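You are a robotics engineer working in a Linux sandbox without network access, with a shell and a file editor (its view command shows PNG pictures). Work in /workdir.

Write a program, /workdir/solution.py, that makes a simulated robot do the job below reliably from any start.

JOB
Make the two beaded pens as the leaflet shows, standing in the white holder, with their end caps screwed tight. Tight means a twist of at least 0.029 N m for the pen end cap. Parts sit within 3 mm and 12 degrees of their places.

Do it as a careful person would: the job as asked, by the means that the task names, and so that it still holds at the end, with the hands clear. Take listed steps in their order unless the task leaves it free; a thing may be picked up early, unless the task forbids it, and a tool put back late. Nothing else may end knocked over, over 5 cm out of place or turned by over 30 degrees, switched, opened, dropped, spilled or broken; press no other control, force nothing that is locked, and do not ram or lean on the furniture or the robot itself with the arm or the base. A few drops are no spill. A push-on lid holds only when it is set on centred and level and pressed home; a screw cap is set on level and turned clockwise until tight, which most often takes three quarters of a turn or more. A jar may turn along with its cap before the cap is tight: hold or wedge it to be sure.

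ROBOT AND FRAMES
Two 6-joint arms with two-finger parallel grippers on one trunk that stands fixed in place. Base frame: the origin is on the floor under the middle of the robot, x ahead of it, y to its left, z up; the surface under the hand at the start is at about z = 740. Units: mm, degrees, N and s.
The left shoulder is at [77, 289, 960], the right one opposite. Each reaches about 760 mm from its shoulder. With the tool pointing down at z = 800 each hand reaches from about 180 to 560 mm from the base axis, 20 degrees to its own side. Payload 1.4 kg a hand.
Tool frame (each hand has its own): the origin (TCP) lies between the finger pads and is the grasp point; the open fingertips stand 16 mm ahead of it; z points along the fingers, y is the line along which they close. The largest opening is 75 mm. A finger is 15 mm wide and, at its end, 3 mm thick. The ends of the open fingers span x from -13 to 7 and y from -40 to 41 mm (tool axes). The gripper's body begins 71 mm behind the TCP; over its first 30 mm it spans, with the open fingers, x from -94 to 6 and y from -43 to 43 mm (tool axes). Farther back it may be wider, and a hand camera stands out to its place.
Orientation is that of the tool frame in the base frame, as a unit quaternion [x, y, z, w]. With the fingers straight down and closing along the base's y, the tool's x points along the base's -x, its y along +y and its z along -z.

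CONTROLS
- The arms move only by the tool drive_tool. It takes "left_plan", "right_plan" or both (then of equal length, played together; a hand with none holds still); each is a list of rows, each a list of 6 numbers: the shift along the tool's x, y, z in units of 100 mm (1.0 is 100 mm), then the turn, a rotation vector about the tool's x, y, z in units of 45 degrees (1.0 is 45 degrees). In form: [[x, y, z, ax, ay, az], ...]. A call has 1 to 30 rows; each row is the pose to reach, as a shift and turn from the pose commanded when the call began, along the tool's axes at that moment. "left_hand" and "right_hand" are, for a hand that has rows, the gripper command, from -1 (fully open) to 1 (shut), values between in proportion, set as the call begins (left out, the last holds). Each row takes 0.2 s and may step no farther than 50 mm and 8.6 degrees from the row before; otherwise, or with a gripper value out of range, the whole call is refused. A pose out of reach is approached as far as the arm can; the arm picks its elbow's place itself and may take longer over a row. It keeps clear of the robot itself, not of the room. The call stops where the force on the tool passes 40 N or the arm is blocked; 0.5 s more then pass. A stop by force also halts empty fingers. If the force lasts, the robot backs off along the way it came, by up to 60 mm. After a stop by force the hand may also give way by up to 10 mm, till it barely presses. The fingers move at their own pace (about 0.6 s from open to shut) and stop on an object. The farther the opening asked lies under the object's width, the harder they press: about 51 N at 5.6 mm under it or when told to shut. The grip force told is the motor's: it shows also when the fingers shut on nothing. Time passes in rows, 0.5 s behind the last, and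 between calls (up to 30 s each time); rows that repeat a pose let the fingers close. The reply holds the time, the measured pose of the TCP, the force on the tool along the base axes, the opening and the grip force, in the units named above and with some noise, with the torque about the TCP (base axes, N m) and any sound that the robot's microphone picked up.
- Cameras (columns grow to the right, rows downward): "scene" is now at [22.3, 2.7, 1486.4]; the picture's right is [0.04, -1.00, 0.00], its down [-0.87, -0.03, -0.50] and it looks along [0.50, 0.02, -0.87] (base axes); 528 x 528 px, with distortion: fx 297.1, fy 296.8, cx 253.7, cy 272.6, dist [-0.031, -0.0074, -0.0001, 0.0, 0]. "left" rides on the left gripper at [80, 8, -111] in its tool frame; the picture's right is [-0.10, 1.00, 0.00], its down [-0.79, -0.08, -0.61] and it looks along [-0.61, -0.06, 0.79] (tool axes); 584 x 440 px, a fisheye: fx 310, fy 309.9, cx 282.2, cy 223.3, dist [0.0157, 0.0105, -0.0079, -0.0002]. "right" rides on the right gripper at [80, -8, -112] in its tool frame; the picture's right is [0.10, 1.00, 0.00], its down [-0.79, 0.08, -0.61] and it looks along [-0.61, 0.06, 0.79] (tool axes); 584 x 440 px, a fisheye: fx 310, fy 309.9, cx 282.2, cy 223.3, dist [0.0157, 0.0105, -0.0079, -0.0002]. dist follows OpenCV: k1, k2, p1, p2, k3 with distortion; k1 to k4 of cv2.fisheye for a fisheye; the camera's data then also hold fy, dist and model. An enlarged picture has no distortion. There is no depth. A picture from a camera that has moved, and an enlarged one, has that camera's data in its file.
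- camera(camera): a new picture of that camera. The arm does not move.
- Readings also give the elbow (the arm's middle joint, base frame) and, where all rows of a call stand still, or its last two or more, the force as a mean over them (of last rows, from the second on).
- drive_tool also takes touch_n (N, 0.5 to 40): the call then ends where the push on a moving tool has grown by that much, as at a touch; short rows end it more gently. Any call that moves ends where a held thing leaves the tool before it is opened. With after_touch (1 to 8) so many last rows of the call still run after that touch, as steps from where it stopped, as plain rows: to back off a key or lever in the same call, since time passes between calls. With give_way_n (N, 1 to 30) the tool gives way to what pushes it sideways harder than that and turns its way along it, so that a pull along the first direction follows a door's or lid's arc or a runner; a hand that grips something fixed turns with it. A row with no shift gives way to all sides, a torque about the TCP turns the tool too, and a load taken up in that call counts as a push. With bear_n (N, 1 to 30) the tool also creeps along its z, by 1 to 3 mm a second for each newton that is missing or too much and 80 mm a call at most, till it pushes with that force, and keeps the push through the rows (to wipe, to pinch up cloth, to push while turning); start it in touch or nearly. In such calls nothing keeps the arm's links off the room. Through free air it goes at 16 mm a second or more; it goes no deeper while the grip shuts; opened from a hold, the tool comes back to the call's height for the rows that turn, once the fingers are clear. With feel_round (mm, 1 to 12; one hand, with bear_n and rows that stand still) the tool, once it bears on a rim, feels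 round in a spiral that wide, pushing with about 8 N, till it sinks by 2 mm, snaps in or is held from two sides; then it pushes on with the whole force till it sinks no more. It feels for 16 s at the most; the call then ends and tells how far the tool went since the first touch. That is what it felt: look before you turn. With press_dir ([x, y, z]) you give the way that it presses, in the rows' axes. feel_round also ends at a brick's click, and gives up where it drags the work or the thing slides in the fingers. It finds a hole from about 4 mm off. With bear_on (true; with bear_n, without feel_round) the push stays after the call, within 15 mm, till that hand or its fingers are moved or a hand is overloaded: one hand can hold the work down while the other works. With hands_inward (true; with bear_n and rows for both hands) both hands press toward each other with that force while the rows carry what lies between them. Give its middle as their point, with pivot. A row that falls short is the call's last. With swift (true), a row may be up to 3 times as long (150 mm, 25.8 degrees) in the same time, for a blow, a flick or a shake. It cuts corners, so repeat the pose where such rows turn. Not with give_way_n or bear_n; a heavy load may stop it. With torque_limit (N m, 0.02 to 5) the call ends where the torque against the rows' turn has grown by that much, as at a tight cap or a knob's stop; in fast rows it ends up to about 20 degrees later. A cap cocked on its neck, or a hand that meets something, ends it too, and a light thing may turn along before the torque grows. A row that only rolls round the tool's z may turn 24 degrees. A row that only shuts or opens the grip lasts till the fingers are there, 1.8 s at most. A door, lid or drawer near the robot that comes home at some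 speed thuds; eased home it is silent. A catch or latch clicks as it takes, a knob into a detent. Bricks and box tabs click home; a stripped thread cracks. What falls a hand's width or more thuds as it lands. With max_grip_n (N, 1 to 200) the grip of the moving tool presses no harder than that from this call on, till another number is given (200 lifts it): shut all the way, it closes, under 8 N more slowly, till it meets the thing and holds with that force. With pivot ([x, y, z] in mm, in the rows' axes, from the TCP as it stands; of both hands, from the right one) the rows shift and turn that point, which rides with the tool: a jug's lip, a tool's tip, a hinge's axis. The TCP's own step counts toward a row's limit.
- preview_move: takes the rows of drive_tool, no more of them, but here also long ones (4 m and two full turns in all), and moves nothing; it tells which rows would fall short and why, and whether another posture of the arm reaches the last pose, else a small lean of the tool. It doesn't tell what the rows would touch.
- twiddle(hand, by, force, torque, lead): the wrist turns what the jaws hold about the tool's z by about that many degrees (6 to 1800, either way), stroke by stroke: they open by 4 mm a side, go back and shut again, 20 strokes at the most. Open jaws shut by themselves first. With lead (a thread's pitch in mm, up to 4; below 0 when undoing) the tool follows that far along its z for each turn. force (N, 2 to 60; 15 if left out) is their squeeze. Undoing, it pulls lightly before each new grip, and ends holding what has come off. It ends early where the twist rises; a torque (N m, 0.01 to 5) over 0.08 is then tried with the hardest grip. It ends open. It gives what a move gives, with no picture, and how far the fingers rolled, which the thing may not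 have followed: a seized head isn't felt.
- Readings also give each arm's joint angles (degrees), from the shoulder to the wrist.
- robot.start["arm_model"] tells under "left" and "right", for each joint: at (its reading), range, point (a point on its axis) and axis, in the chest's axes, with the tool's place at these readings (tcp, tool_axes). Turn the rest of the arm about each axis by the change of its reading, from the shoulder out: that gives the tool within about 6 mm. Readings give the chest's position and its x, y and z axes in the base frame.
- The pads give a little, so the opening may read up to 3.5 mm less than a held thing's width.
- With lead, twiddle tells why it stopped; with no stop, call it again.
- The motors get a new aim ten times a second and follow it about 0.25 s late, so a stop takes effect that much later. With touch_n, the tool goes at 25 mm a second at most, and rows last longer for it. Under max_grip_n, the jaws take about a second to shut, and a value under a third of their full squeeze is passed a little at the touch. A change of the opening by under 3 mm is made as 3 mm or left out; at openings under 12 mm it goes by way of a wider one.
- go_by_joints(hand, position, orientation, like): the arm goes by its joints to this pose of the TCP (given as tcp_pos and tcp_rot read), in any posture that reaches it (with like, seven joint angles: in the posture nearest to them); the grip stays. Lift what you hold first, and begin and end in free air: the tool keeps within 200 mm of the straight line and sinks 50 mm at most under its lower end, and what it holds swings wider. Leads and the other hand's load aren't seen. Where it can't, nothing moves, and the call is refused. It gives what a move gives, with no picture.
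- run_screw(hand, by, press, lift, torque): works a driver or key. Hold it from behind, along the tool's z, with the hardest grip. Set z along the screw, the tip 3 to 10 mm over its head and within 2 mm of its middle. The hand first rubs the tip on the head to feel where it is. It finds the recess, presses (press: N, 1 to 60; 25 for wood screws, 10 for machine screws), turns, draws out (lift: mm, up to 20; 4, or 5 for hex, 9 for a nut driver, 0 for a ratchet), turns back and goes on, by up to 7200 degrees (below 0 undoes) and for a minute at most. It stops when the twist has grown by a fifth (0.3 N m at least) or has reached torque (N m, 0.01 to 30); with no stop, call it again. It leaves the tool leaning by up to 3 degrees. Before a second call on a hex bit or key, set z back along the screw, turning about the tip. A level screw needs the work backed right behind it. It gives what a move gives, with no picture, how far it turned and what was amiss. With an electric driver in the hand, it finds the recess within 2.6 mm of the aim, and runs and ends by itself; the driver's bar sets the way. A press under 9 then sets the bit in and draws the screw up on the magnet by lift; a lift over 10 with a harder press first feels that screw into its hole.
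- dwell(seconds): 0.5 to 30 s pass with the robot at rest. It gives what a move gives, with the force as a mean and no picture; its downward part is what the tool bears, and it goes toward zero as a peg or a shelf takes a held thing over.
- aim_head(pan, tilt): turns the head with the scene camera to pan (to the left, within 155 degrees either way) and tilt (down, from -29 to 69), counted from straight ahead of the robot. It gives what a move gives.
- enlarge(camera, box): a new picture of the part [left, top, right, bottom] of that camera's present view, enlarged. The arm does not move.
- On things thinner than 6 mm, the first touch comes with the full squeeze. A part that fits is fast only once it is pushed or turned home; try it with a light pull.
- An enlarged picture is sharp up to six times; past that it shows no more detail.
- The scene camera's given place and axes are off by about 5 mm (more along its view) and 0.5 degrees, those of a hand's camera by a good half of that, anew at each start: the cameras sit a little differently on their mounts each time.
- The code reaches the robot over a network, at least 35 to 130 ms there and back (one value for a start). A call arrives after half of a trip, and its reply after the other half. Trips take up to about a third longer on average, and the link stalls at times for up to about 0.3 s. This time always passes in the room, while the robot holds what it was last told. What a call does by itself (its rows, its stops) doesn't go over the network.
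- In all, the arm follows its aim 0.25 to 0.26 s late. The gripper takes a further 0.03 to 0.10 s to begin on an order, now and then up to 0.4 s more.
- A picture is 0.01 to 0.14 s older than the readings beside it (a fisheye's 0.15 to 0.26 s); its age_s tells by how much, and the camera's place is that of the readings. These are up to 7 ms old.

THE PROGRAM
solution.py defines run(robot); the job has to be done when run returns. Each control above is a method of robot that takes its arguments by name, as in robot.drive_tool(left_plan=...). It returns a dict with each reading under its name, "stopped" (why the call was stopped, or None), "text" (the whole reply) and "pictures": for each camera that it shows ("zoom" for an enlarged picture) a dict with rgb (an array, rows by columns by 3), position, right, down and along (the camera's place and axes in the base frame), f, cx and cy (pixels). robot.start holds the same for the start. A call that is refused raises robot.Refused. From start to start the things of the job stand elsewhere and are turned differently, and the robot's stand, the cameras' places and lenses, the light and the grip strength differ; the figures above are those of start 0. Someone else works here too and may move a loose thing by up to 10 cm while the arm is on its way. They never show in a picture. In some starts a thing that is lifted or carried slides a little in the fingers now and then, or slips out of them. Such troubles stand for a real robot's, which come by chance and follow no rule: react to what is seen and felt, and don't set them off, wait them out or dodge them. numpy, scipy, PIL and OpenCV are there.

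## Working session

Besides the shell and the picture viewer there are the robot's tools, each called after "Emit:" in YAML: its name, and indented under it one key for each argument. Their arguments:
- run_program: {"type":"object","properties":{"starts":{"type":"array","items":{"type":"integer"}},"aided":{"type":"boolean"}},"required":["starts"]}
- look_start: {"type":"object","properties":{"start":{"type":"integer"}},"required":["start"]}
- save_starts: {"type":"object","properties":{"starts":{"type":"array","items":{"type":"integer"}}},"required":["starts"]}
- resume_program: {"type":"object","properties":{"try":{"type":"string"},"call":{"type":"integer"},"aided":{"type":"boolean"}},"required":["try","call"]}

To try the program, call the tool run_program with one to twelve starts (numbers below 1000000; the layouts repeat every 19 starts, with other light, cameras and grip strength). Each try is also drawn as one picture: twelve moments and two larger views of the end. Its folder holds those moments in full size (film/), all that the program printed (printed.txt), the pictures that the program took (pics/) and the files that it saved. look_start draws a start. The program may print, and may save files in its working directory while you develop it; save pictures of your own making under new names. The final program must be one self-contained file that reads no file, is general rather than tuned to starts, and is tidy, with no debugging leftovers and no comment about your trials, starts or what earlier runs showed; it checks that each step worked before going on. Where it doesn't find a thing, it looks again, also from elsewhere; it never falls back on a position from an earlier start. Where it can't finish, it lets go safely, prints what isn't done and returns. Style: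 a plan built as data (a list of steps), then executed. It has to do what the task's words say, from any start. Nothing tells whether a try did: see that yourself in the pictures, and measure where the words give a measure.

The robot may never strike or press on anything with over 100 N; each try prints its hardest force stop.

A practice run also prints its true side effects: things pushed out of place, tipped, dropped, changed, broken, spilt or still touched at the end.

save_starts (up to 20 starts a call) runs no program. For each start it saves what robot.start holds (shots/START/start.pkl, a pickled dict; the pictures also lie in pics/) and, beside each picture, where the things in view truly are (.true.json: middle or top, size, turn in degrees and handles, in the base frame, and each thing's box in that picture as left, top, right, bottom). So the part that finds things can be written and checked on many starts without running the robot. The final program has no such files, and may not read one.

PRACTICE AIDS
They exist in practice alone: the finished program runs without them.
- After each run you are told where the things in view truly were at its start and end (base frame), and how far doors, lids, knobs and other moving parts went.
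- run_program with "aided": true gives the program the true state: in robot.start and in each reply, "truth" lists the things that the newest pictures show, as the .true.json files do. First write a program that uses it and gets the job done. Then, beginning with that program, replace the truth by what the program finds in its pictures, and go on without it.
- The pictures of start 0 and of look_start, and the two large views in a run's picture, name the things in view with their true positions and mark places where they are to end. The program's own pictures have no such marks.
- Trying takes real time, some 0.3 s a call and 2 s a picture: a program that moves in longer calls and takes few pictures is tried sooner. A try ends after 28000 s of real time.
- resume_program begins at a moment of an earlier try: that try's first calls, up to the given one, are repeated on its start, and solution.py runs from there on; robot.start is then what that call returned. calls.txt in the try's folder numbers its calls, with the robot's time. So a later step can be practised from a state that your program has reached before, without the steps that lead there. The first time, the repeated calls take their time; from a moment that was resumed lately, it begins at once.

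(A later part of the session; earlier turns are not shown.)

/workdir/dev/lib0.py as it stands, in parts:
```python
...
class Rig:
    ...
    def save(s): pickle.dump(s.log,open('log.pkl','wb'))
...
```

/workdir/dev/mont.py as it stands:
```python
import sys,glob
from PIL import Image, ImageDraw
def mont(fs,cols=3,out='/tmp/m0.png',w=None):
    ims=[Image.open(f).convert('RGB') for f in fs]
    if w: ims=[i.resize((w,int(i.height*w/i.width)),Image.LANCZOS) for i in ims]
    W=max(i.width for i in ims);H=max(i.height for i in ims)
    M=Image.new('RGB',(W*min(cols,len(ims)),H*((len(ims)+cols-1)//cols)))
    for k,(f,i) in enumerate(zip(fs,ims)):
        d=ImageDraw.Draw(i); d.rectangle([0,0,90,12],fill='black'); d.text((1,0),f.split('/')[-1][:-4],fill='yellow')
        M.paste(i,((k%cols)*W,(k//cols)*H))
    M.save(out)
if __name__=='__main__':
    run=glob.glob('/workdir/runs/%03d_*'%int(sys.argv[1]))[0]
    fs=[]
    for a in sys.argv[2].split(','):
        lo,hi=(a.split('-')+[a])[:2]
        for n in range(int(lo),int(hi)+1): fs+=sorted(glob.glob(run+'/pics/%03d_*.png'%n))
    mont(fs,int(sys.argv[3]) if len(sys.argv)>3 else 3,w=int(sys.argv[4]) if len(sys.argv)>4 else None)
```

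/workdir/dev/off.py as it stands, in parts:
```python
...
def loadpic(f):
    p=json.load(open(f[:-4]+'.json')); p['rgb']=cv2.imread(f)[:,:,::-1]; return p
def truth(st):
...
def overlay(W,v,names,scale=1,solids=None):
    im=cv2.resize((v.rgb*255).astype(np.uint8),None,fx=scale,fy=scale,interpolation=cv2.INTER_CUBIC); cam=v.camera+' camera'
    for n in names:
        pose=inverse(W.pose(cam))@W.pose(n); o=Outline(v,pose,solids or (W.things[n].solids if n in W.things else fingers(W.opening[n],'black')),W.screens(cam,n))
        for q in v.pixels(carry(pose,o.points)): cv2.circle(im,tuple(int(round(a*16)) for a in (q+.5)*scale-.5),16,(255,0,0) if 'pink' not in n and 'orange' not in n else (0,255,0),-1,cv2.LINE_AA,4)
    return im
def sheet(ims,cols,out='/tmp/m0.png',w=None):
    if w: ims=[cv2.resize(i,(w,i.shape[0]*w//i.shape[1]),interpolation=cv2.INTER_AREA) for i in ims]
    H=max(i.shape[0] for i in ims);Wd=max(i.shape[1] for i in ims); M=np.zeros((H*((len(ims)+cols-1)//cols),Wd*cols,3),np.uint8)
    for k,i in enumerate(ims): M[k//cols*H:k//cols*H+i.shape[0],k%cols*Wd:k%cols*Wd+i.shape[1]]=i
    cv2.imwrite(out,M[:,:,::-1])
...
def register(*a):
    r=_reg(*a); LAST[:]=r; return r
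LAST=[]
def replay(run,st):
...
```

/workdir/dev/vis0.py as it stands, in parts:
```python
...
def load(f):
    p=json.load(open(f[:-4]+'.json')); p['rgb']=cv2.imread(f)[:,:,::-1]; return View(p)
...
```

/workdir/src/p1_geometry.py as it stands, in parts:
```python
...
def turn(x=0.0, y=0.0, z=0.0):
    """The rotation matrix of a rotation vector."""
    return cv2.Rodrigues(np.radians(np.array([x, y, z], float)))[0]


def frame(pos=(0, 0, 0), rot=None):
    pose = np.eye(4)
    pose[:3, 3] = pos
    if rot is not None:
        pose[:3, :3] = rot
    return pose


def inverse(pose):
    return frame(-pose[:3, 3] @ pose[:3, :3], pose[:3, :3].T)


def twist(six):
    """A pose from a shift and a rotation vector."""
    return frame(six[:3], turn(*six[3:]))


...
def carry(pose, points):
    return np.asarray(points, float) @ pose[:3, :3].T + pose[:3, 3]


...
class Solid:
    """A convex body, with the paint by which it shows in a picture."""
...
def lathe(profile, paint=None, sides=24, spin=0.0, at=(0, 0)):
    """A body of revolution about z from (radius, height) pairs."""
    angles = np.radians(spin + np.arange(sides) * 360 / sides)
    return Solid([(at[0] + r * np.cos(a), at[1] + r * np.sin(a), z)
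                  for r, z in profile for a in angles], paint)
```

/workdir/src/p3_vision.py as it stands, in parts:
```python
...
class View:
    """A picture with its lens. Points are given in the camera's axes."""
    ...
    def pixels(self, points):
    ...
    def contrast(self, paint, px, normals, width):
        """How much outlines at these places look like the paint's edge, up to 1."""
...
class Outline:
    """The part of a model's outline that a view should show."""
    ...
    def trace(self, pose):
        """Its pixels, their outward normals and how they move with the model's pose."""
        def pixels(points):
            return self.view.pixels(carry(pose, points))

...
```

View /tmp/d2.png

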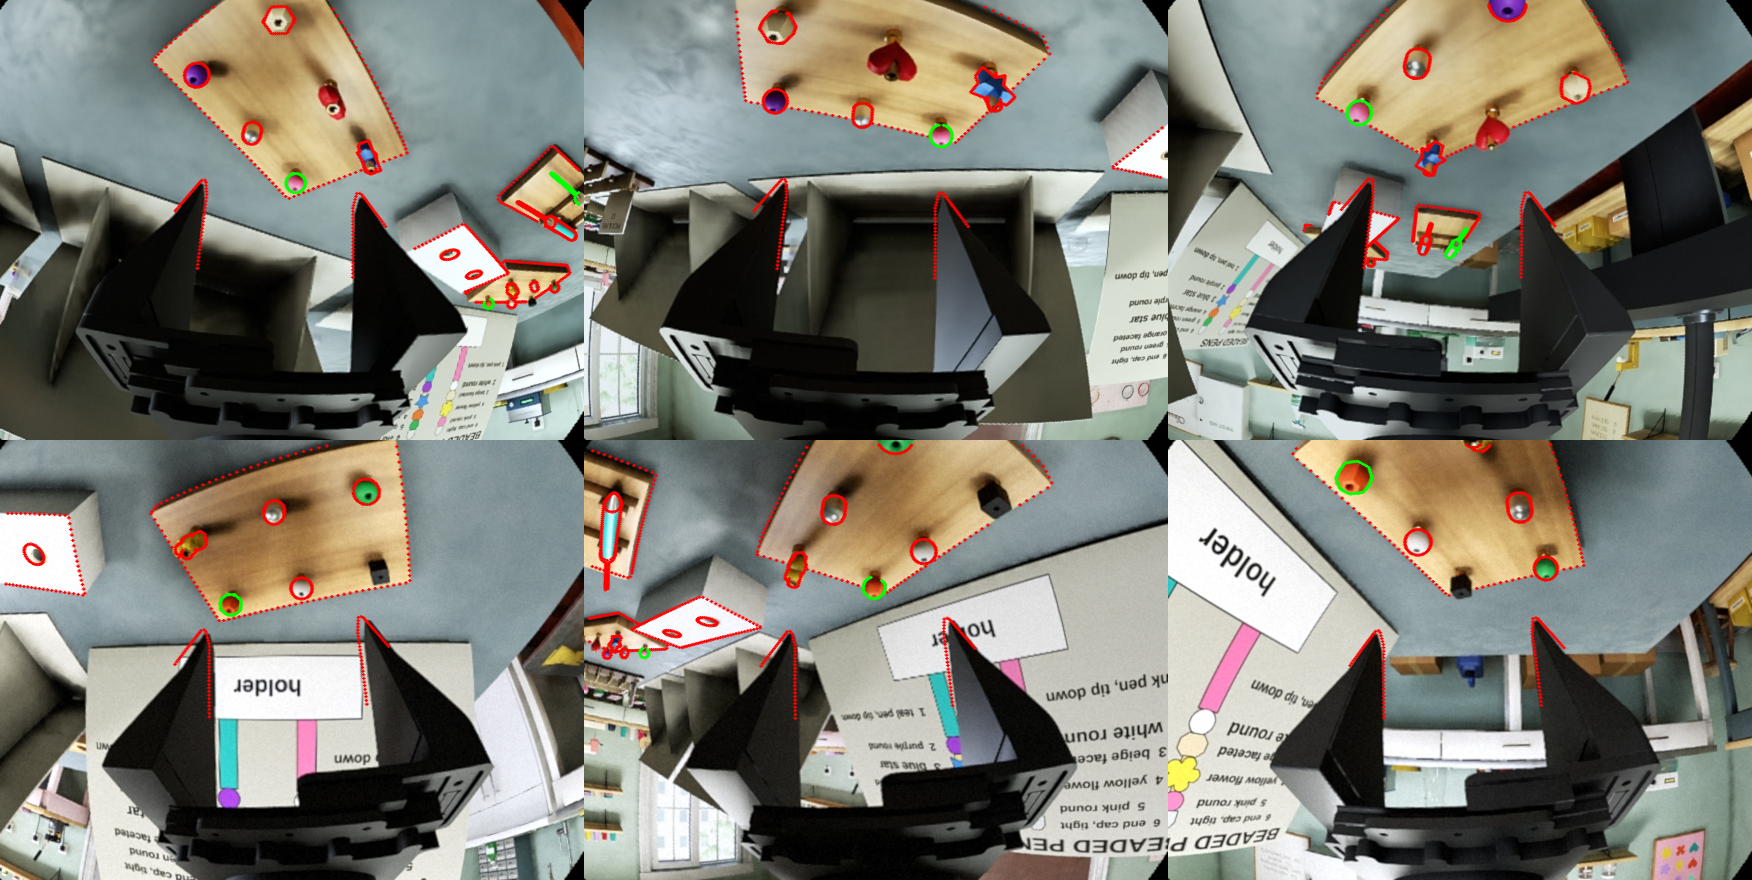

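View /workdir/start0/pics/000_scene.png

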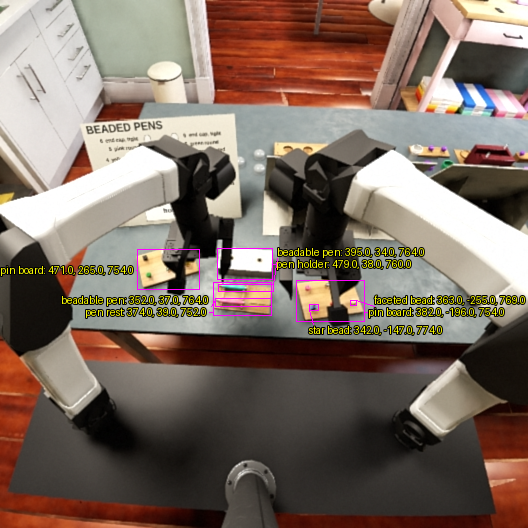

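```bash
cd /workdir/dev; cat > t2.py <<'EOF'
from off import *
ims=[]
for W,v in replay('../runs/006_start2',2):
    if v.camera=='scene': continue
    names=[n for n in W.things if 'camera' not in n and 'spare' not in n]
    out=[]
    for n in sorted(names,key=lambda n:(v.camera+' board'!=n, n not in BOARDS[v.camera+' board'])):
        if W.fit(v,n): out.append('%s %.2f'%(n,LAST[2]))
    print(v.file,out)
    if 'zoom' in v.file: ims.append(overlay(W,v,names+['left','right']))
sheet(ims[:6],3,'/tmp/m0.png'); sheet(ims[6:12],3,'/tmp/m1.png'); sheet(ims[12:],3,'/tmp/m2.png')
EOF
python3 t2.py
```

```text
002_left.png ['left board 0.73', 'green round 0.90', 'left cap 0.88', 'white round 1.00', 'orange faceted 0.70', 'holder 1.00']
003_zoom.png ['left board 1.00', 'orange faceted 0.72']
004_zoom.png ['left cap 0.88', 'white round 0.92']
005_zoom.png ['left board 0.81', 'green round 0.90']
006_zoom.png ['left board 1.00', 'orange faceted 0.71']
009_left.png ['left board 0.71', 'pink pen 0.55', 'teal pen 0.51']
010_zoom.png []
011_zoom.png ['teal pen 0.63']
012_zoom.png ['pink pen 0.72']
013_zoom.png ['teal pen 0.63']
015_left.png ['left board 0.68', 'green round 1.00', 'left cap 0.88', 'white round 0.82', 'orange faceted 0.71', 'blue star 0.80', 'pink round 0.80', 'rest 0.70', 'holder 0.61']
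016_zoom.png []
020_right.png ['right board 0.60', 'pink round 0.96', 'right cap 0.77', 'holder 0.87']
021_zoom.png []
022_zoom.png ['right board 0.56', 'pink round 0.58']
035_left.png ['blue star 0.59', 'beige faceted 0.71', 'pink round 0.47', 'right cap 0.56', 'rest 0.95', 'teal pen 0.49']
036_zoom.png ['blue star 0.52', 'beige faceted 0.65']
037_zoom.png ['blue star 0.70', 'beige faceted 0.47', 'right cap 0.55', 'rest 0.59', 'pink pen 0.69', 'teal pen 0.55', 'holder 0.78']
```

View /tmp/m0.png

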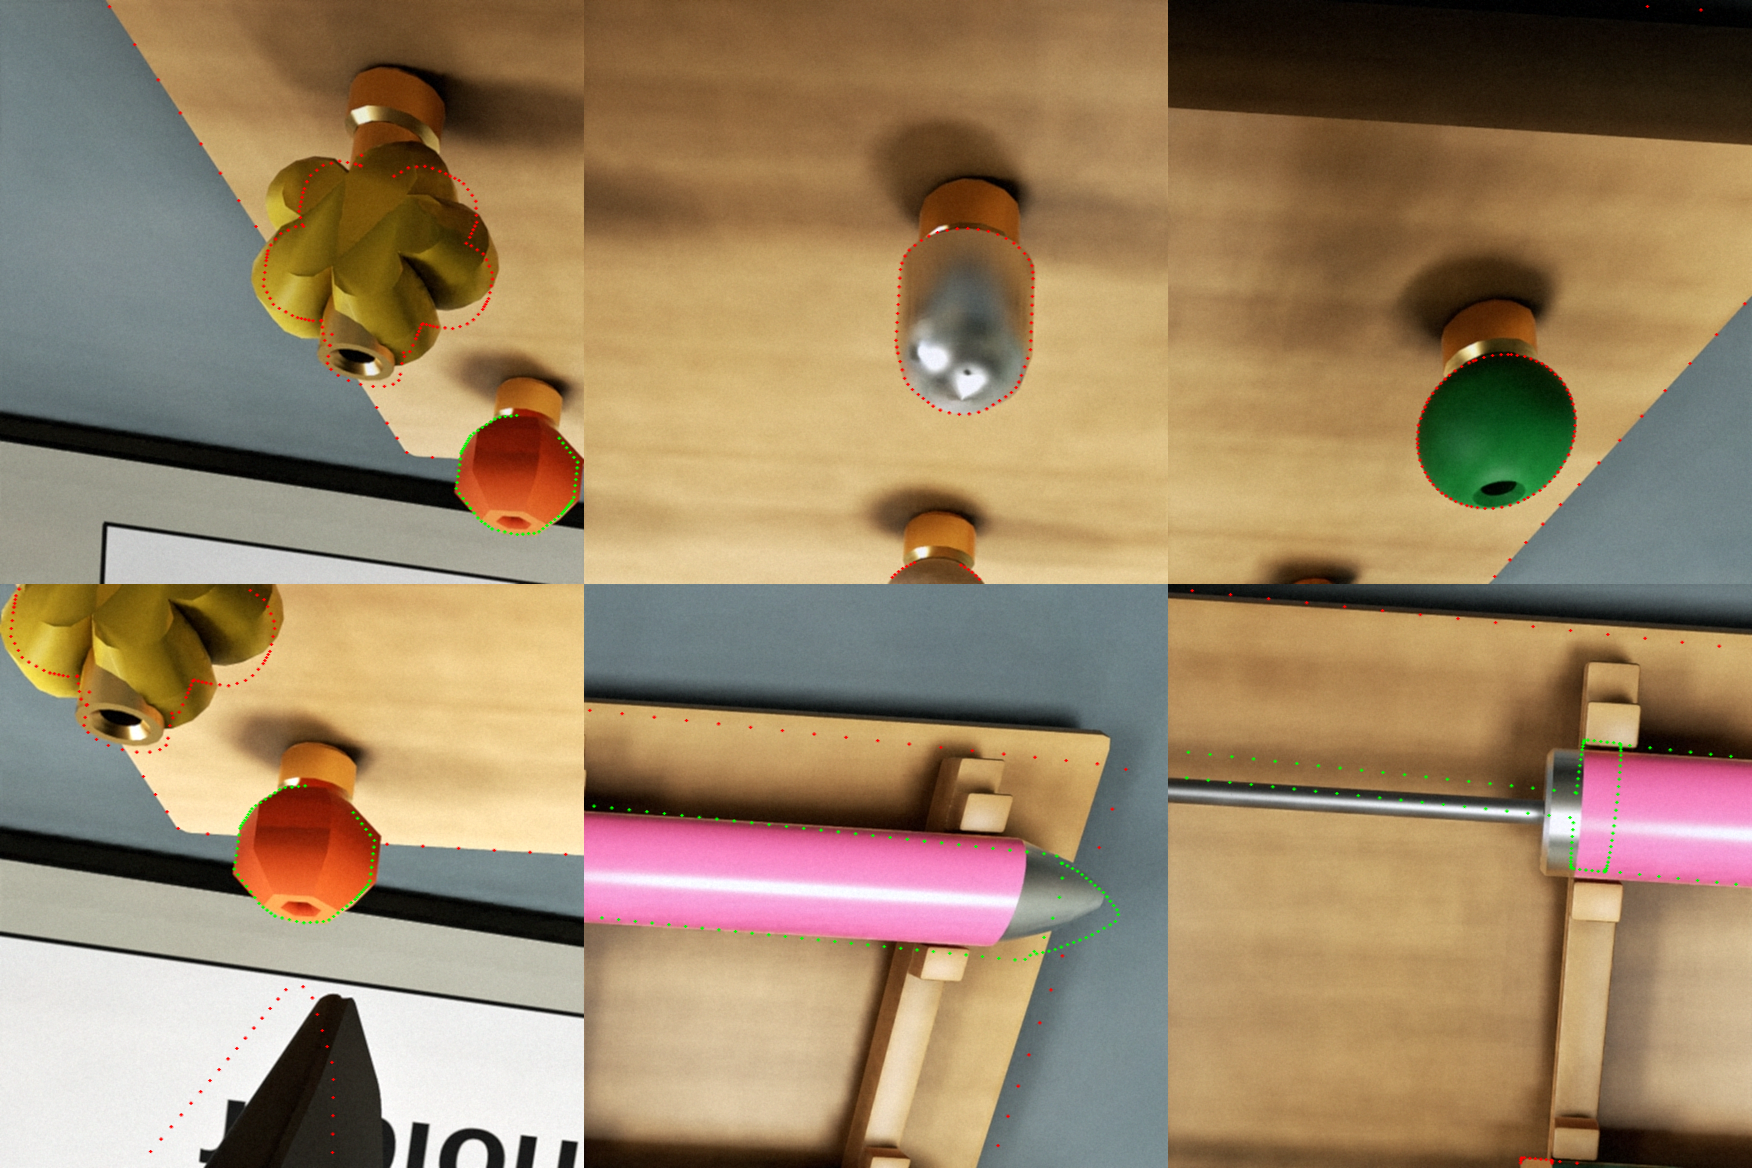

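View /tmp/m1.png

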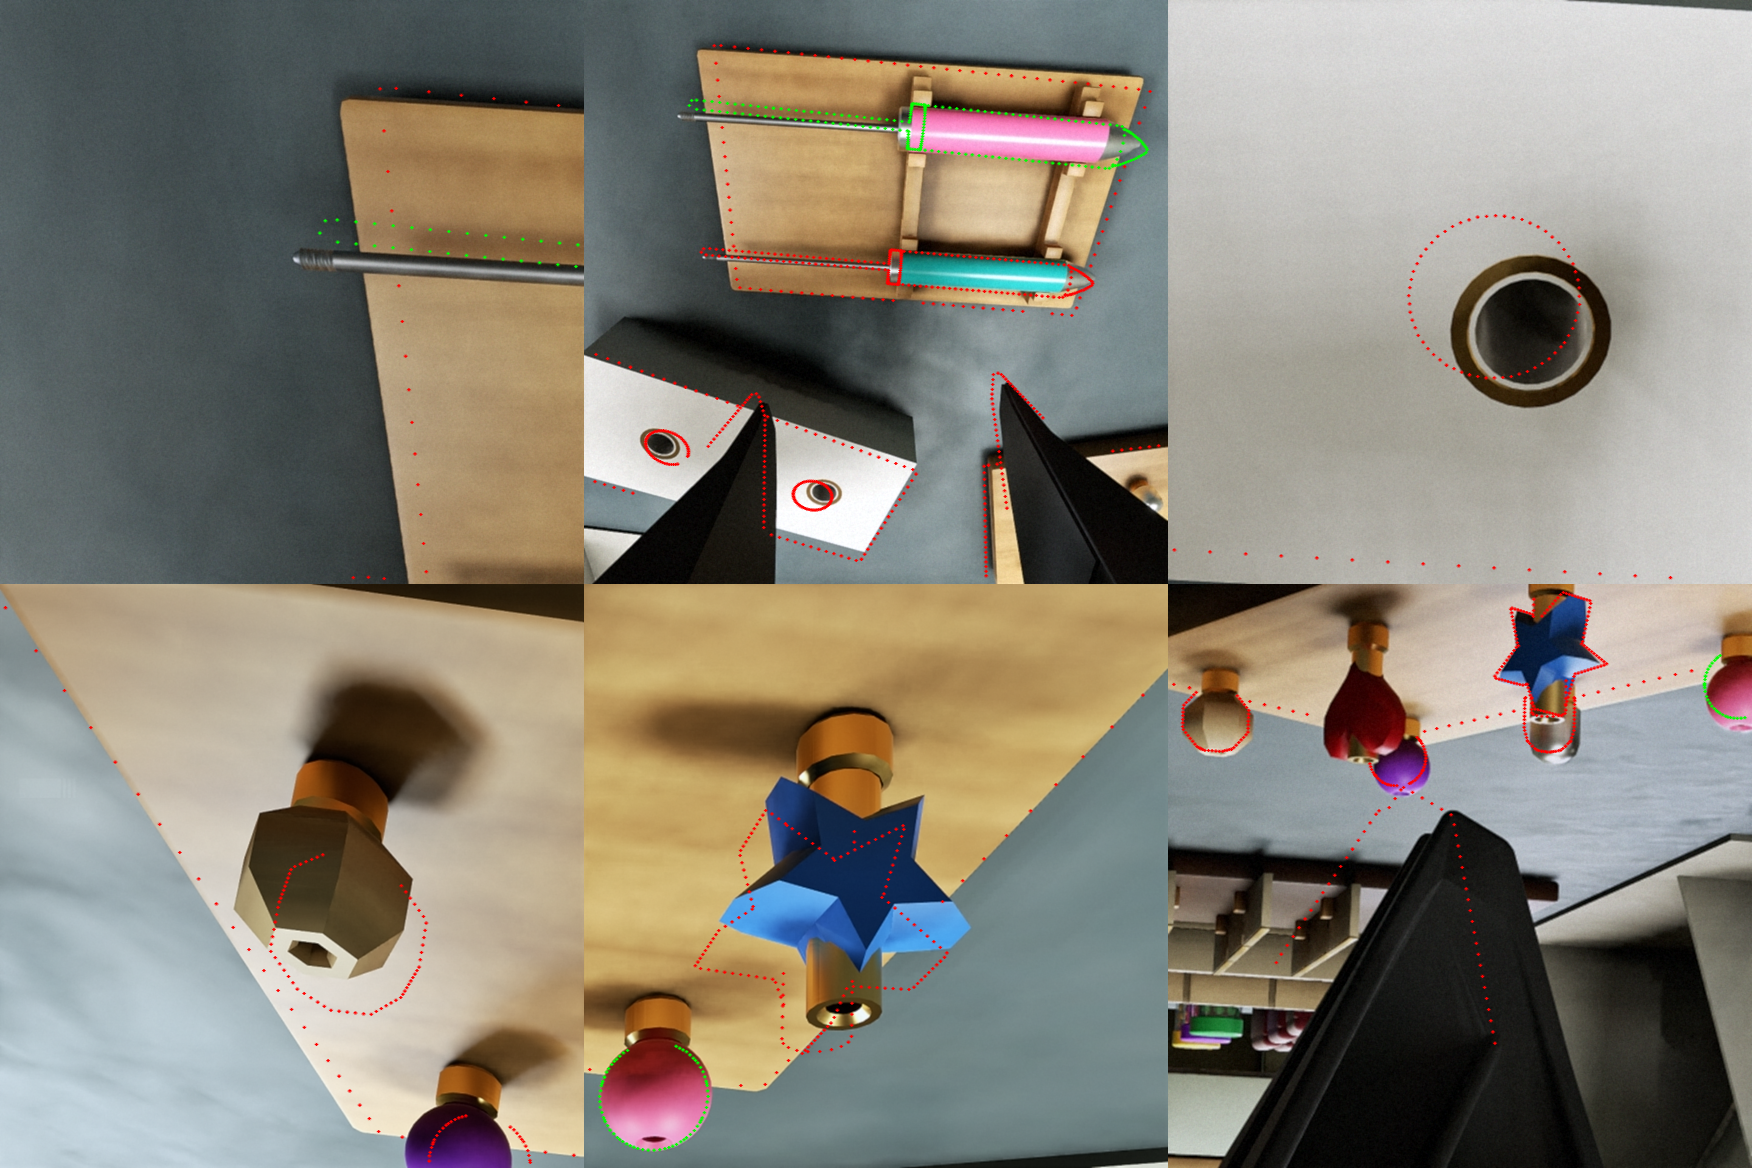

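```bash
cd /workdir/dev; python3 - <<'EOF'
import json
for s in (0,2,5,7):
    T=json.load(open(f'/workdir/shots/{s}/pics/000_scene.true.json'))['things']
    for t in T:
        if s==2 or 'flower' in t['name'] or 'star' in t['name'] or 'faceted' in t['name'] or 'board' in t['name']: print(s,{k:v for k,v in t.items() if k!='box'})
EOF
cat > t3.py <<'EOF'
from off import *
from scipy.optimize import least_squares
def V(n): return View('left',loadpic(glob.glob(f'../runs/006_start2/pics/{n:03d}_*.png')[0]))
def ray(v,u): return np.r_[(np.array(u)-v.centre)/v.focal,1]
def onplane(v,pose,u,z):
    b=inverse(pose); o=b[:3,3]; d=b[:3,:3]@ray(v,u); return o+d*(z-o[2])/d[2]
T=truth(2)
for n,name,solids in ((13,'rest',REST),(13,'holder',HOLDER[:1])):
    v=V(n); pose=inverse(v.read_pose)@T[name]
    d,info,f=register(v,pose,np.diag(np.array([10,10,6,1,1,4.])**2),solids,[],np.random.default_rng(0)); print(name,d,f)
EOF
python3 t3.py; python3 mont.py 6 13 1 1168
```

```text
0 {'name': 'faceted bead', 'centre': [363.0, -255.0, 769.0], 'size': [16.0, 16.0, 14.0], 'yaw': -79.0, 'tilt': 0, 'foot_top_z': [762.0, 776.0]}
0 {'name': 'flower bead', 'centre': [464.0, 204.0, 774.0], 'size': [22.0, 8.0, 24.0], 'yaw': -68.0, 'tilt': 0, 'foot_top_z': [762.0, 786.0]}
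0 {'name': 'star bead', 'centre': [342.0, -147.0, 774.0], 'size': [23.0, 8.0, 24.0], 'yaw': -79.0, 'tilt': 0, 'foot_top_z': [762.0, 786.0]}
0 {'name': 'faceted bead', 'centre': [520.0, 226.0, 769.0], 'size': [16.0, 16.0, 14.0], 'yaw': -68.0, 'tilt': 0, 'foot_top_z': [762.0, 776.0]}
0 {'name': 'pin board', 'centre': [471.0, 265.0, 754.0], 'size': [160.0, 110.0, 27.0], 'yaw': -68.0, 'tilt': 0, 'foot_top_z': [740.0, 767.0]}
0 {'name': 'pin board', 'centre': [382.0, -196.0, 754.0], 'size': [160.0, 110.0, 27.0], 'yaw': -79.0, 'tilt': 0, 'foot_top_z': [740.0, 767.0]}
2 {'name': 'pen holder', 'centre': [488.0, 78.0, 760.0], 'size': [150.0, 70.0, 40.0], 'yaw': 78.0, 'tilt': 0, 'foot_top_z': [740.0, 780.0]}
2 {'name': 'beadable pen', 'centre': [344.0, 128.0, 764.0], 'size': [12.0, 12.0, 152.0], 'yaw': -83.0, 'tilt': 90, 'foot_top_z': [758.0, 770.0]}
2 {'name': 'round bead', 'centre': [537.0, 310.0, 769.0], 'size': [15.0, 15.0, 14.0], 'yaw': -69.0, 'tilt': 0, 'foot_top_z': [762.0, 776.0]}
2 {'name': 'faceted bead', 'centre': [376.0, -201.0, 769.0], 'size': [16.0, 16.0, 14.0], 'yaw': -120.0, 'tilt': 0, 'foot_top_z': [762.0, 776.0]}
2 {'name': 'flower bead', 'centre': [500.0, 238.0, 774.0], 'size': [22.0, 8.0, 24.0], 'yaw': -69.0, 'tilt': 0, 'foot_top_z': [762.0, 786.0]}
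2 {'name': 'round bead', 'centre': [483.0, -136.0, 769.0], 'size': [15.0, 15.0, 14.0], 'yaw': -120.0, 'tilt': 0, 'foot_top_z': [762.0, 776.0]}
2 {'name': 'beadable pen', 'centre': [387.0, 133.0, 764.0], 'size': [12.0, 12.0, 152.0], 'yaw': -83.0, 'tilt': 90, 'foot_top_z': [758.0, 770.0]}
2 {'name': 'round bead', 'centre': [428.0, -231.0, 769.0], 'size': [15.0, 15.0, 14.0], 'yaw': -120.0, 'tilt': 0, 'foot_top_z': [762.0, 776.0]}
2 {'name': 'star bead', 'centre': [431.0, -106.0, 774.0], 'size': [23.0, 8.0, 24.0], 'yaw': -120.0, 'tilt': 0, 'foot_top_z': [762.0, 786.0]}
2 {'name': 'faceted bead', 'centre': [557.0, 258.0, 769.0], 'size': [16.0, 16.0, 14.0], 'yaw': -69.0, 'tilt': 0, 'foot_top_z': [762.0, 776.0]}
2 {'name': 'round bead', 'centre': [462.0, 340.0, 769.0], 'size': [15.0, 15.0, 14.0], 'yaw': -69.0, 'tilt': 0, 'foot_top_z': [762.0, 776.0]}
2 {'name': 'pen end cap', 'centre': [481.0, 289.0, 769.0], 'size': [12.0, 12.0, 14.0], 'yaw': -69.0, 'tilt': 0, 'foot_top_z': [762.0, 775.0]}
2 {'name': 'pen end cap', 'centre': [455.0, -183.0, 769.0], 'size': [12.0, 12.0, 14.0], 'yaw': -120.0, 'tilt': 0, 'foot_top_z': [762.0, 775.0]}
2 {'name': 'short divider', 'centre': [390.0, -620.0, 764.0], 'size': [175.0, 4.0, 24.0], 'yaw': -90.0, 'tilt': 0, 'foot_top_z': [752.0, 776.0]}
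2 {'name': 'long divider', 'centre': [430.0, -620.0, 764.0], 'size': [199.0, 4.0, 24.0], 'yaw': -90.0, 'tilt': 0, 'foot_top_z': [752.0, 776.0]}
2 {'name': 'short divider', 'centre': [470.0, -620.0, 764.0], 'size': [175.0, 4.0, 24.0], 'yaw': -90.0, 'tilt': 0, 'foot_top_z': [752.0, 776.0]}
5 {'name': 'faceted bead', 'centre': [455.0, -262.0, 769.0], 'size': [16.0, 16.0, 14.0], 'yaw': -89.0, 'tilt': 0, 'foot_top_z': [762.0, 776.0]}
5 {'name': 'flower bead', 'centre': [473.0, 268.0, 774.0], 'size': [22.0, 8.0, 24.0], 'yaw': -91.0, 'tilt': 0, 'foot_top_z': [762.0, 786.0]}
5 {'name': 'star bead', 'centre': [452.0, -152.0, 774.0], 'size': [23.0, 8.0, 24.0], 'yaw': -89.0, 'tilt': 0, 'foot_top_z': [762.0, 786.0]}
5 {'name': 'faceted bead', 'centre': [533.0, 267.0, 769.0], 'size': [16.0, 16.0, 14.0], 'yaw': -91.0, 'tilt': 0, 'foot_top_z': [762.0, 776.0]}
5 {'name': 'pin board', 'centre': [483.0, -206.0, 754.0], 'size': [160.0, 110.0, 27.0], 'yaw': -89.0, 'tilt': 0, 'foot_top_z': [740.0, 767.0]}
7 {'name': 'faceted bead', 'centre': [450.0, -205.0, 769.0], 'size': [16.0, 16.0, 14.0], 'yaw': -112.0, 'tilt': 0, 'foot_top_z': [762.0, 776.0]}
7 {'name': 'flower bead', 'centre': [544.0, 253.0, 774.0], 'size': [22.0, 8.0, 24.0], 'yaw': -68.0, 'tilt': 0, 'foot_top_z': [762.0, 786.0]}
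7 {'name': 'star bead', 'centre': [490.0, -103.0, 774.0], 'size': [23.0, 8.0, 24.0], 'yaw': -112.0, 'tilt': 0, 'foot_top_z': [762.0, 786.0]}
7 {'name': 'faceted bead', 'centre': [600.0, 275.0, 769.0], 'size': [16.0, 16.0, 14.0], 'yaw': -68.0, 'tilt': 0, 'foot_top_z': [762.0, 776.0]}
7 {'name': 'pin board', 'centre': [498.0, -165.0, 754.0], 'size': [160.0, 110.0, 27.0], 'yaw': -112.0, 'tilt': 0, 'foot_top_z': [740.0, 767.0]}
rest [-9.56  3.23  2.56 -0.53  0.87 -8.42] 0.9397440884602356
holder [-9.12  5.69  0.7  -0.31 -0.81 -8.54] 0.8414634146341463
```

View /tmp/m0.png

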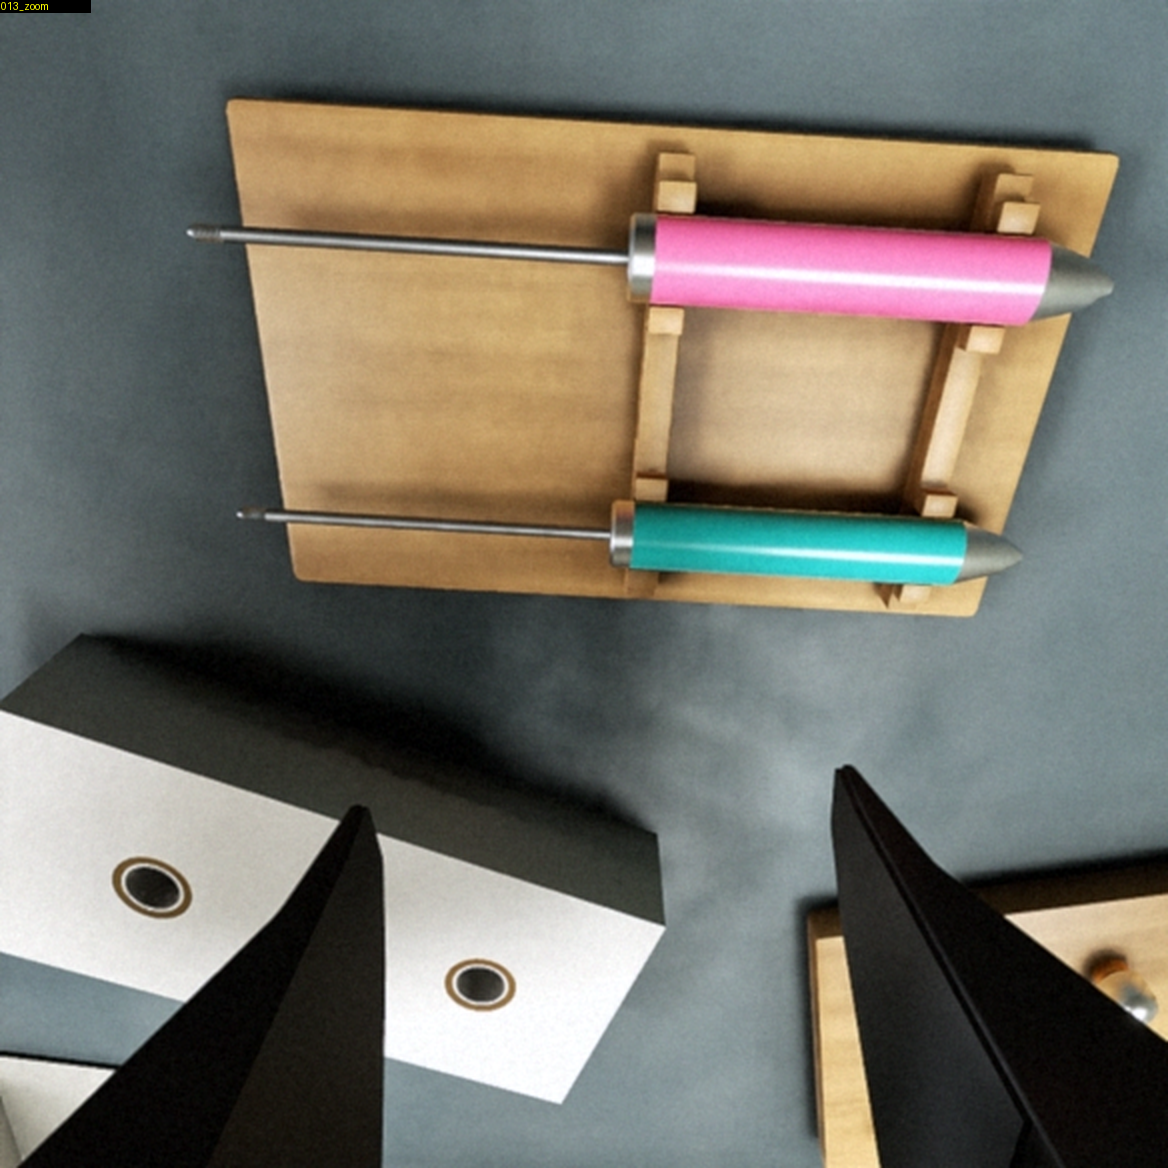

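```bash
cd /workdir/dev; cat > t3.py <<'EOF'
from off import *
from scipy.optimize import least_squares
def V(n): return View('left',loadpic(glob.glob(f'../runs/006_start2/pics/{n:03d}_*.png')[0]))
def ray(v,u): return np.r_[(np.array(u)-v.centre)/v.focal,1]
def onplane(v,pose,u,z):
    b=inverse(pose); o=b[:3,3]; d=b[:3,:3]@ray(v,u); return o+d*(z-o[2])/d[2]
T=truth(2); v=V(13)
P=lambda *u:(np.array(u)+.5)/2-.5
pose0=inverse(v.read_pose)@T['rest']
# joint fit: rest corners (thickness th), pen tips at z=24, holder top/bottom corners
def res(x):
    pose=pose0@twist(x[:6]); th=x[6]; r=[]
    for q,u in (((75,-40),P(227,99)),((-75,-40),P(1120,153)),((-75,40),P(975,617)),((75,40),P(297,579))):
        r+=list(v.pixels(carry(pose,(*q,th)))-u)
    for y,a,b in ((-x[8],P(1113,288),P(187,232)),(x[8],P(1023,557),P(237,514))):
        r+=list(v.pixels(carry(pose,(x[7],y,24)))-a)+list(v.pixels(carry(pose,(x[7]+152,y,24)))-b)
    H=pose@inverse(T['rest'])@T['holder']@twist([x[9],x[10],0,0,0,x[11]])
    for q,u in (((75,35,40),P(665,927)),((75,-35,40),P(561,1104)),((75,35,0),P(657,834)),((-75,35,0),P(80,633))):
        r+=list(v.pixels(carry(H,q))-u)
    res.H=H; res.pose=pose
    return np.array(r)
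s=least_squares(res,[0,0,0,0,0,0,5,-72,22,0,0,0]); print(s.x,res(s.x))
pose,H=res.pose,res.H
for n,u in (('hole',P(152,887)),('hole',P(480,985)),('ringL',P(445,982)),('ringR',P(516,988))): print(n,onplane(v,H,u,40))
for n,u,z in (('collar end',P(628,257),24),('collar/pink',P(654,213),27),('pink/cone',P(1051,240),27),('thread',P(222,234),24),
   ('rail2 end',P(660,152),18),('rail2 end',P(694,154),18),('rail1 end',P(998,173),18),('rail1 end',P(1033,175),18),('block',P(661,181),24),('block',P(697,211),24),('block',P(650,307),24),('block',P(682,335),24),('block',P(1004,202),24),('block',P(1036,232),24)): print(n,onplane(v,pose,u,z))
def via(v2,u): return v.pixels(ray(v2,u))
v2=V(11); 
for n,u,z in (('collar end top',(378,167),27),('collar end bot',(373,290),24),('pink top',(416,167),26),('pink bot',(404,294),22.5),('rod a',(372,217),24),('rod b',(372,239),24)): print(n,onplane(v2,pose,u,z))
v2=V(10)
for n,u,z in (('cone top',(440,256),26),('cone bot',(410,361),22.5),('tip',(519,315),24)): print(n,onplane(v2,pose,u,z))
v2=V(12)
for n,u,z in (('tip',(293,257),24),('thread0',(303,249),24),('thread0',(303,269),24),('thread1',(335,251),24),('thread1',(335,271),24)): print(n,onplane(v2,pose,u,z))
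EOF
python3 t3.py; python3 - <<'EOF'
from PIL import Image
import glob
f=lambda n:Image.open(glob.glob(f'/workdir/runs/006_start2/pics/{n:03d}_*.png')[0]).convert('RGB')
M=Image.new('RGB',(1700,1100))
M.paste(f(12).crop((270,215,400,305)).resize((780,540),Image.BICUBIC),(0,0))
M.paste(f(16).crop((265,240,460,425)).resize((585,555),Image.BICUBIC),(800,0))
M.paste(f(10).crop((380,230,560,390)).resize((608,540),Image.BICUBIC),(0,560))
M.paste(f(11).crop((330,140,500,330)).resize((483,540),Image.BICUBIC),(650,560))
M.save('/tmp/m0.png')
EOF
```

```text
[ -9.65   3.11   1.68   0.73   1.31  -8.34   6.23 -73.1   21.93  -0.45  -0.     0.37] [ 0.12 -0.7   0.25 -0.71 -0.38 -0.18  0.01 -0.06 -0.36 -0.05  0.45  0.64 -0.53  0.75  0.31  0.15 -0.22  0.1   0.02  0.78  0.51 -0.43 -0.25 -0.11]
hole [-39.55   0.56  40.  ]
hole [40.23  0.32 40.  ]
ringL [31.83 -2.08 40.  ]
ringR [48.88  2.83 40.  ]
collar end [  6.9  -22.23  24.  ]
collar/pink [  3.29 -28.21  27.  ]
pink/cone [-59.67 -27.79  27.  ]
thread [ 73.3 -22.1  24. ]
rail2 end [  2.74 -35.96  18.  ]
rail2 end [ -2.71 -35.97  18.  ]
rail1 end [-51.65 -35.88  18.  ]
rail1 end [-57.29 -35.89  18.  ]
block [  2.46 -32.25  24.  ]
block [ -3.64 -28.77  24.  ]
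block [  2.67 -15.53  24.  ]
block [ -3.15 -11.78  24.  ]
block [-51.77 -32.19  24.  ]
block [-58.09 -28.67  24.  ]
collar end top [  7.01 -27.79  27.  ]
collar end bot [  6.66 -16.18  24.  ]
pink top [  2.79 -27.98  26.  ]
pink bot [  2.93 -15.85  22.5 ]
rod a [  7.3  -23.16  24.  ]
rod b [  7.14 -21.1   24.  ]
cone top [-59.86 -27.78  26.  ]
cone bot [-61.29 -16.04  22.5 ]
tip [-73.27 -21.99  24.  ]
tip [ 78.81 -22.27  24.  ]
thread0 [ 77.26 -23.21  24.  ]
thread0 [ 77.73 -21.    24.  ]
thread1 [ 72.95 -23.2   24.  ]
thread1 [ 73.38 -20.98  24.  ]
```

View /tmp/m0.png

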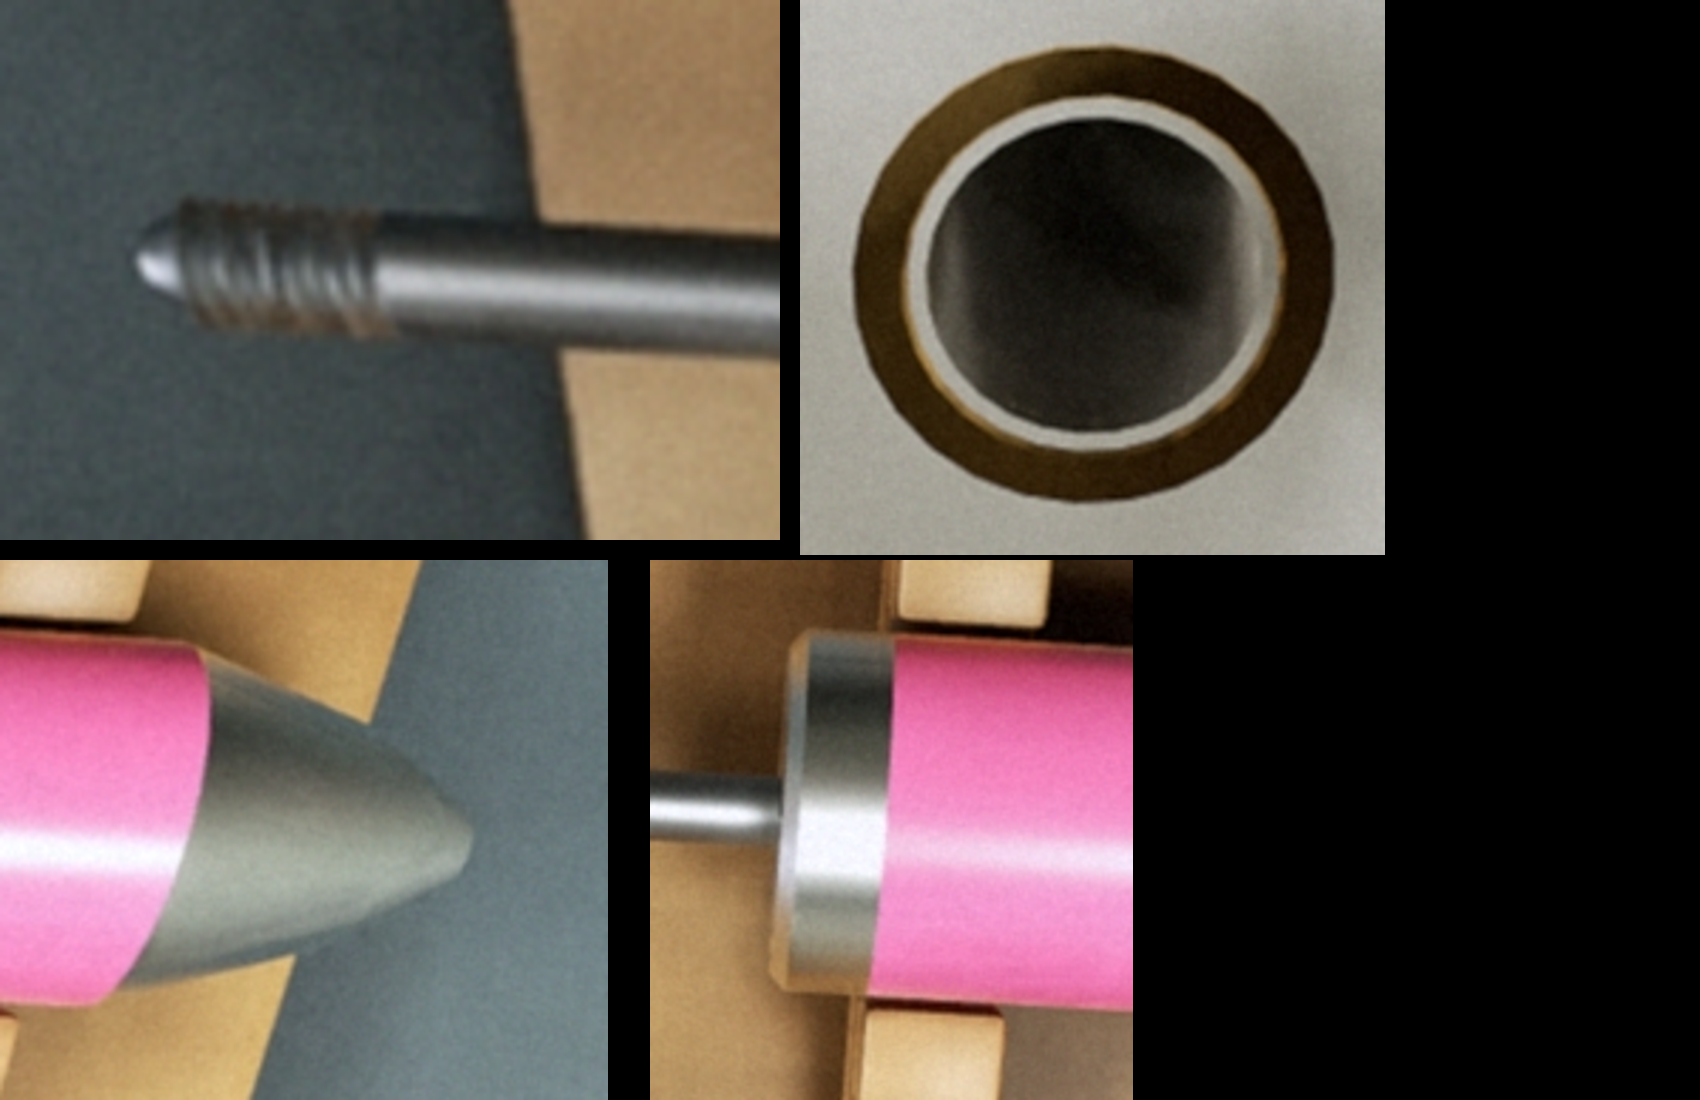

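```bash
cd /workdir/dev; cat > t4.py <<'EOF'
from off import *
from scipy.optimize import minimize
def V(n): return View('left',loadpic(glob.glob(f'../runs/006_start2/pics/{n:03d}_*.png')[0]))
T=truth(2); rng=np.random.default_rng(0)
def boardpose(n,name):
    v=V(n); pose=inverse(v.read_pose)@T[name]
    S=BOARD[:1]+[Solid(s.points+[*p,SEAT],s.paint) for part,p in zip(BOARDS[name],PINS) if 'round' in part or 'cap' in part for s in PARTS[part]]
    cov=np.diag(np.array([12,12,8,2,2,6.])**2)
    for c in (1,.02):
        d,info,f=register(v,pose,cov*c,S,[],rng); pose=pose@twist(d)
    print(name,f); return pose
L=boardpose(2,'left board'); R=boardpose(20,'right board')
def star(p):
    R,r,h,c,t=p; arm=[(x,y,z) for x,z in ((0,-1),(r*.588,r*.809),(0,R),(-r*.588,r*.809)) for y in (-h,h)]
    return [Solid(np.array(arm)@turn(y=72*k).T+[0,0,c],'blue') for k in range(5)]+[lathe([(t,0),(t,24)],'metal')]
def flower(p,sg=1):
    d,r0,r1,h,c,t,a0=p; pet=[(r*np.cos(a),y,d+r*np.sin(a)) for a in np.arange(12)*np.pi/6 for r,y in ((r0,0),(r1,-h),(r1,h))]+[(0,-4,0),(0,4,0),(0,0,-1)]
    return [Solid(np.array(pet)@turn(y=72*k+a0).T+[0,0,c],'yellow') for k in range(5)]+[lathe([(t,0),(t,24)],'metal')]
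def fac(sides,paint):
    return lambda p:[lathe([(p[0],0),(p[1],7-p[2]),(p[1],7+p[2]),(p[0],14)],paint,sides,spin=p[3])]
ims=[]
def fitshape(n,base,pin,model,p0,st):
    v=V(n); pose=base@frame((*pin,SEAT)); p=np.array(p0,float); st=np.array(st,float)
    def score(p,pose,w):
        o=Outline(v,pose,model(p),[]); px,nm,_=o.trace(pose)
        return sum(v.contrast('metal',px[m],nm[m],w).sum()+v.contrast(paint,px[m],nm[m],w).sum() for paint,m in o.groups)/len(px)
    x=np.zeros(len(p)+3)
    for w in (8,4,2):
        f=lambda x:-score(p+x[3:]*st,pose@twist([x[0],0,x[1],0,0,3*x[2]]),w)+.002*(x**2).sum()
        s=minimize(f,x,method='Nelder-Mead',options=dict(initial_simplex=x+np.r_[np.zeros((1,len(x))),np.eye(len(x))*w/8],maxfev=500)); x=s.x
    print(n,s.fun,x[:3],p+x[3:]*st)
    pose=pose@twist([x[0],0,x[1],0,0,3*x[2]]); o=Outline(v,pose,model(p+x[3:]*st),[]); im=(v.rgb*255).astype(np.uint8).copy()
    for q in v.pixels(carry(pose,o.points)): cv2.circle(im,tuple(int(round(a*16)) for a in q),16,(0,255,0),-1,cv2.LINE_AA,4)
    ims.append(im)
fitshape(22,R,(-55,-30),star,[12,5.4,4,12,3.3],[.5,.5,.1,.7,.3])
for a0 in (90,-90): fitshape(3,L,(55,-30),flower,[6.6,4.9,3.4,3,12,3.3,a0],[.5,.5,.5,.5,.3,.3,3])
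fitshape(21,R,(55,-30),fac(6,'metal'),[4.4,8,2.8,0],[.5,.3,.5,10])
fitshape(21,R,(55,-30),fac(6,'metal'),[4.4,8,2.8,30],[.5,.3,.5,10])
fitshape(6,L,(55,30),fac(8,'orange'),[4.4,8,2.8,0],[.5,.3,.5,10])
sheet(ims,3)
EOF
time python3 t4.py
```

```text
left board 0.5523723860864778
right board 0.8370272258093273Traceback (most recent call last):
  File "/workdir/dev/t4.py", line 35, in <module>
    fitshape(22,R,(-55,-30),star,[12,5.4,4,12,3.3],[.5,.5,.1,.7,.3])
    ~~~~~~~~^^^^^^^^^^^^^^^^^^^^^^^^^^^^^^^^^^^^^^^^^^^^^^^^^^^^^^^^
  File "/workdir/dev/t4.py", line 30, in fitshape
    s=minimize(f,x,method='Nelder-Mead',options=dict(initial_simplex=x+np.r_[np.zeros((1,len(x))),np.eye(len(x))*w/8],maxfev=500)); x=s.x
    res = _minimize_neldermead(fun, x0, args, callback, bounds=bounds,
                               **options)
    fsim[k] = func(sim[k])
              ~~~~^^^^^^^^
    fx = function(np.copy(x), *(wrapper_args + args))
  File "/workdir/dev/t4.py", line 29, in <lambda>
    f=lambda x:-score(p+x[3:]*st,pose@twist([x[0],0,x[1],0,0,3*x[2]]),w)+.002*(x**2).sum()
                ~~~~~^^^^^^^^^^^^^^^^^^^^^^^^^^^^^^^^^^^^^^^^^^^^^^^^^^^
  File "/workdir/dev/t4.py", line 26, in score
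    return sum(v.contrast('metal',px[m],nm[m],w).sum()+v.contrast(paint,px[m],nm[m],w).sum() for paint,m in o.groups)/len(px)
           ~~~^^^^^^^^^^^^^^^^^^^^^^^^^^^^^^^^^^^^^^^^^^^^^^^^^^^^^^^^^^^^^^^^^^^^^^^^^^^^^^^^^^^^^^^^^^^^^^^^^^^^^^^
  File "/workdir/dev/t4.py", line 26, in <genexpr>
    return sum(v.contrast('metal',px[m],nm[m],w).sum()+v.contrast(paint,px[m],nm[m],w).sum() for paint,m in o.groups)/len(px)
               ~~~~~~~~~~^^^^^^^^^^^^^^^^^^^^^^^
  File "/workdir/src/p3_vision.py", line 72, in contrast
    step = sample(self.maps[key], px - width * normals) - sample(self.maps[key], px + width * normals)
           ~~~~~~^^^^^^^^^^^^^^^^^^^^^^^^^^^^^^^^^^^^^^
  File "/workdir/src/p3_vision.py", line 14, in sample
    return cv2.remap(image, np.float32(px), None, cv2.INTER_LINEAR, borderMode=cv2.BORDER_REPLICATE)
           ~~~~~~~~~^^^^^^^^^^^^^^^^^^^^^^^^^^^^^^^^^^^^^^^^^^^^^^^^^^^^^^^^^^^^^^^^^^^^^^^^^^^^^^^^
cv2.error: OpenCV(4.12.0) /io/opencv/modules/imgproc/src/imgwarp.cpp:1821: error: (-215:Assertion failed) ((map1.type() == CV_32FC2 || map1.type() == CV_16SC2) && map2.empty()) || (map1.type() == CV_32FC1 && map2.type() == CV_32FC1) in function 'remap'


real	0m0.618s
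user	0m0.993s
sys	0m0.053s
```

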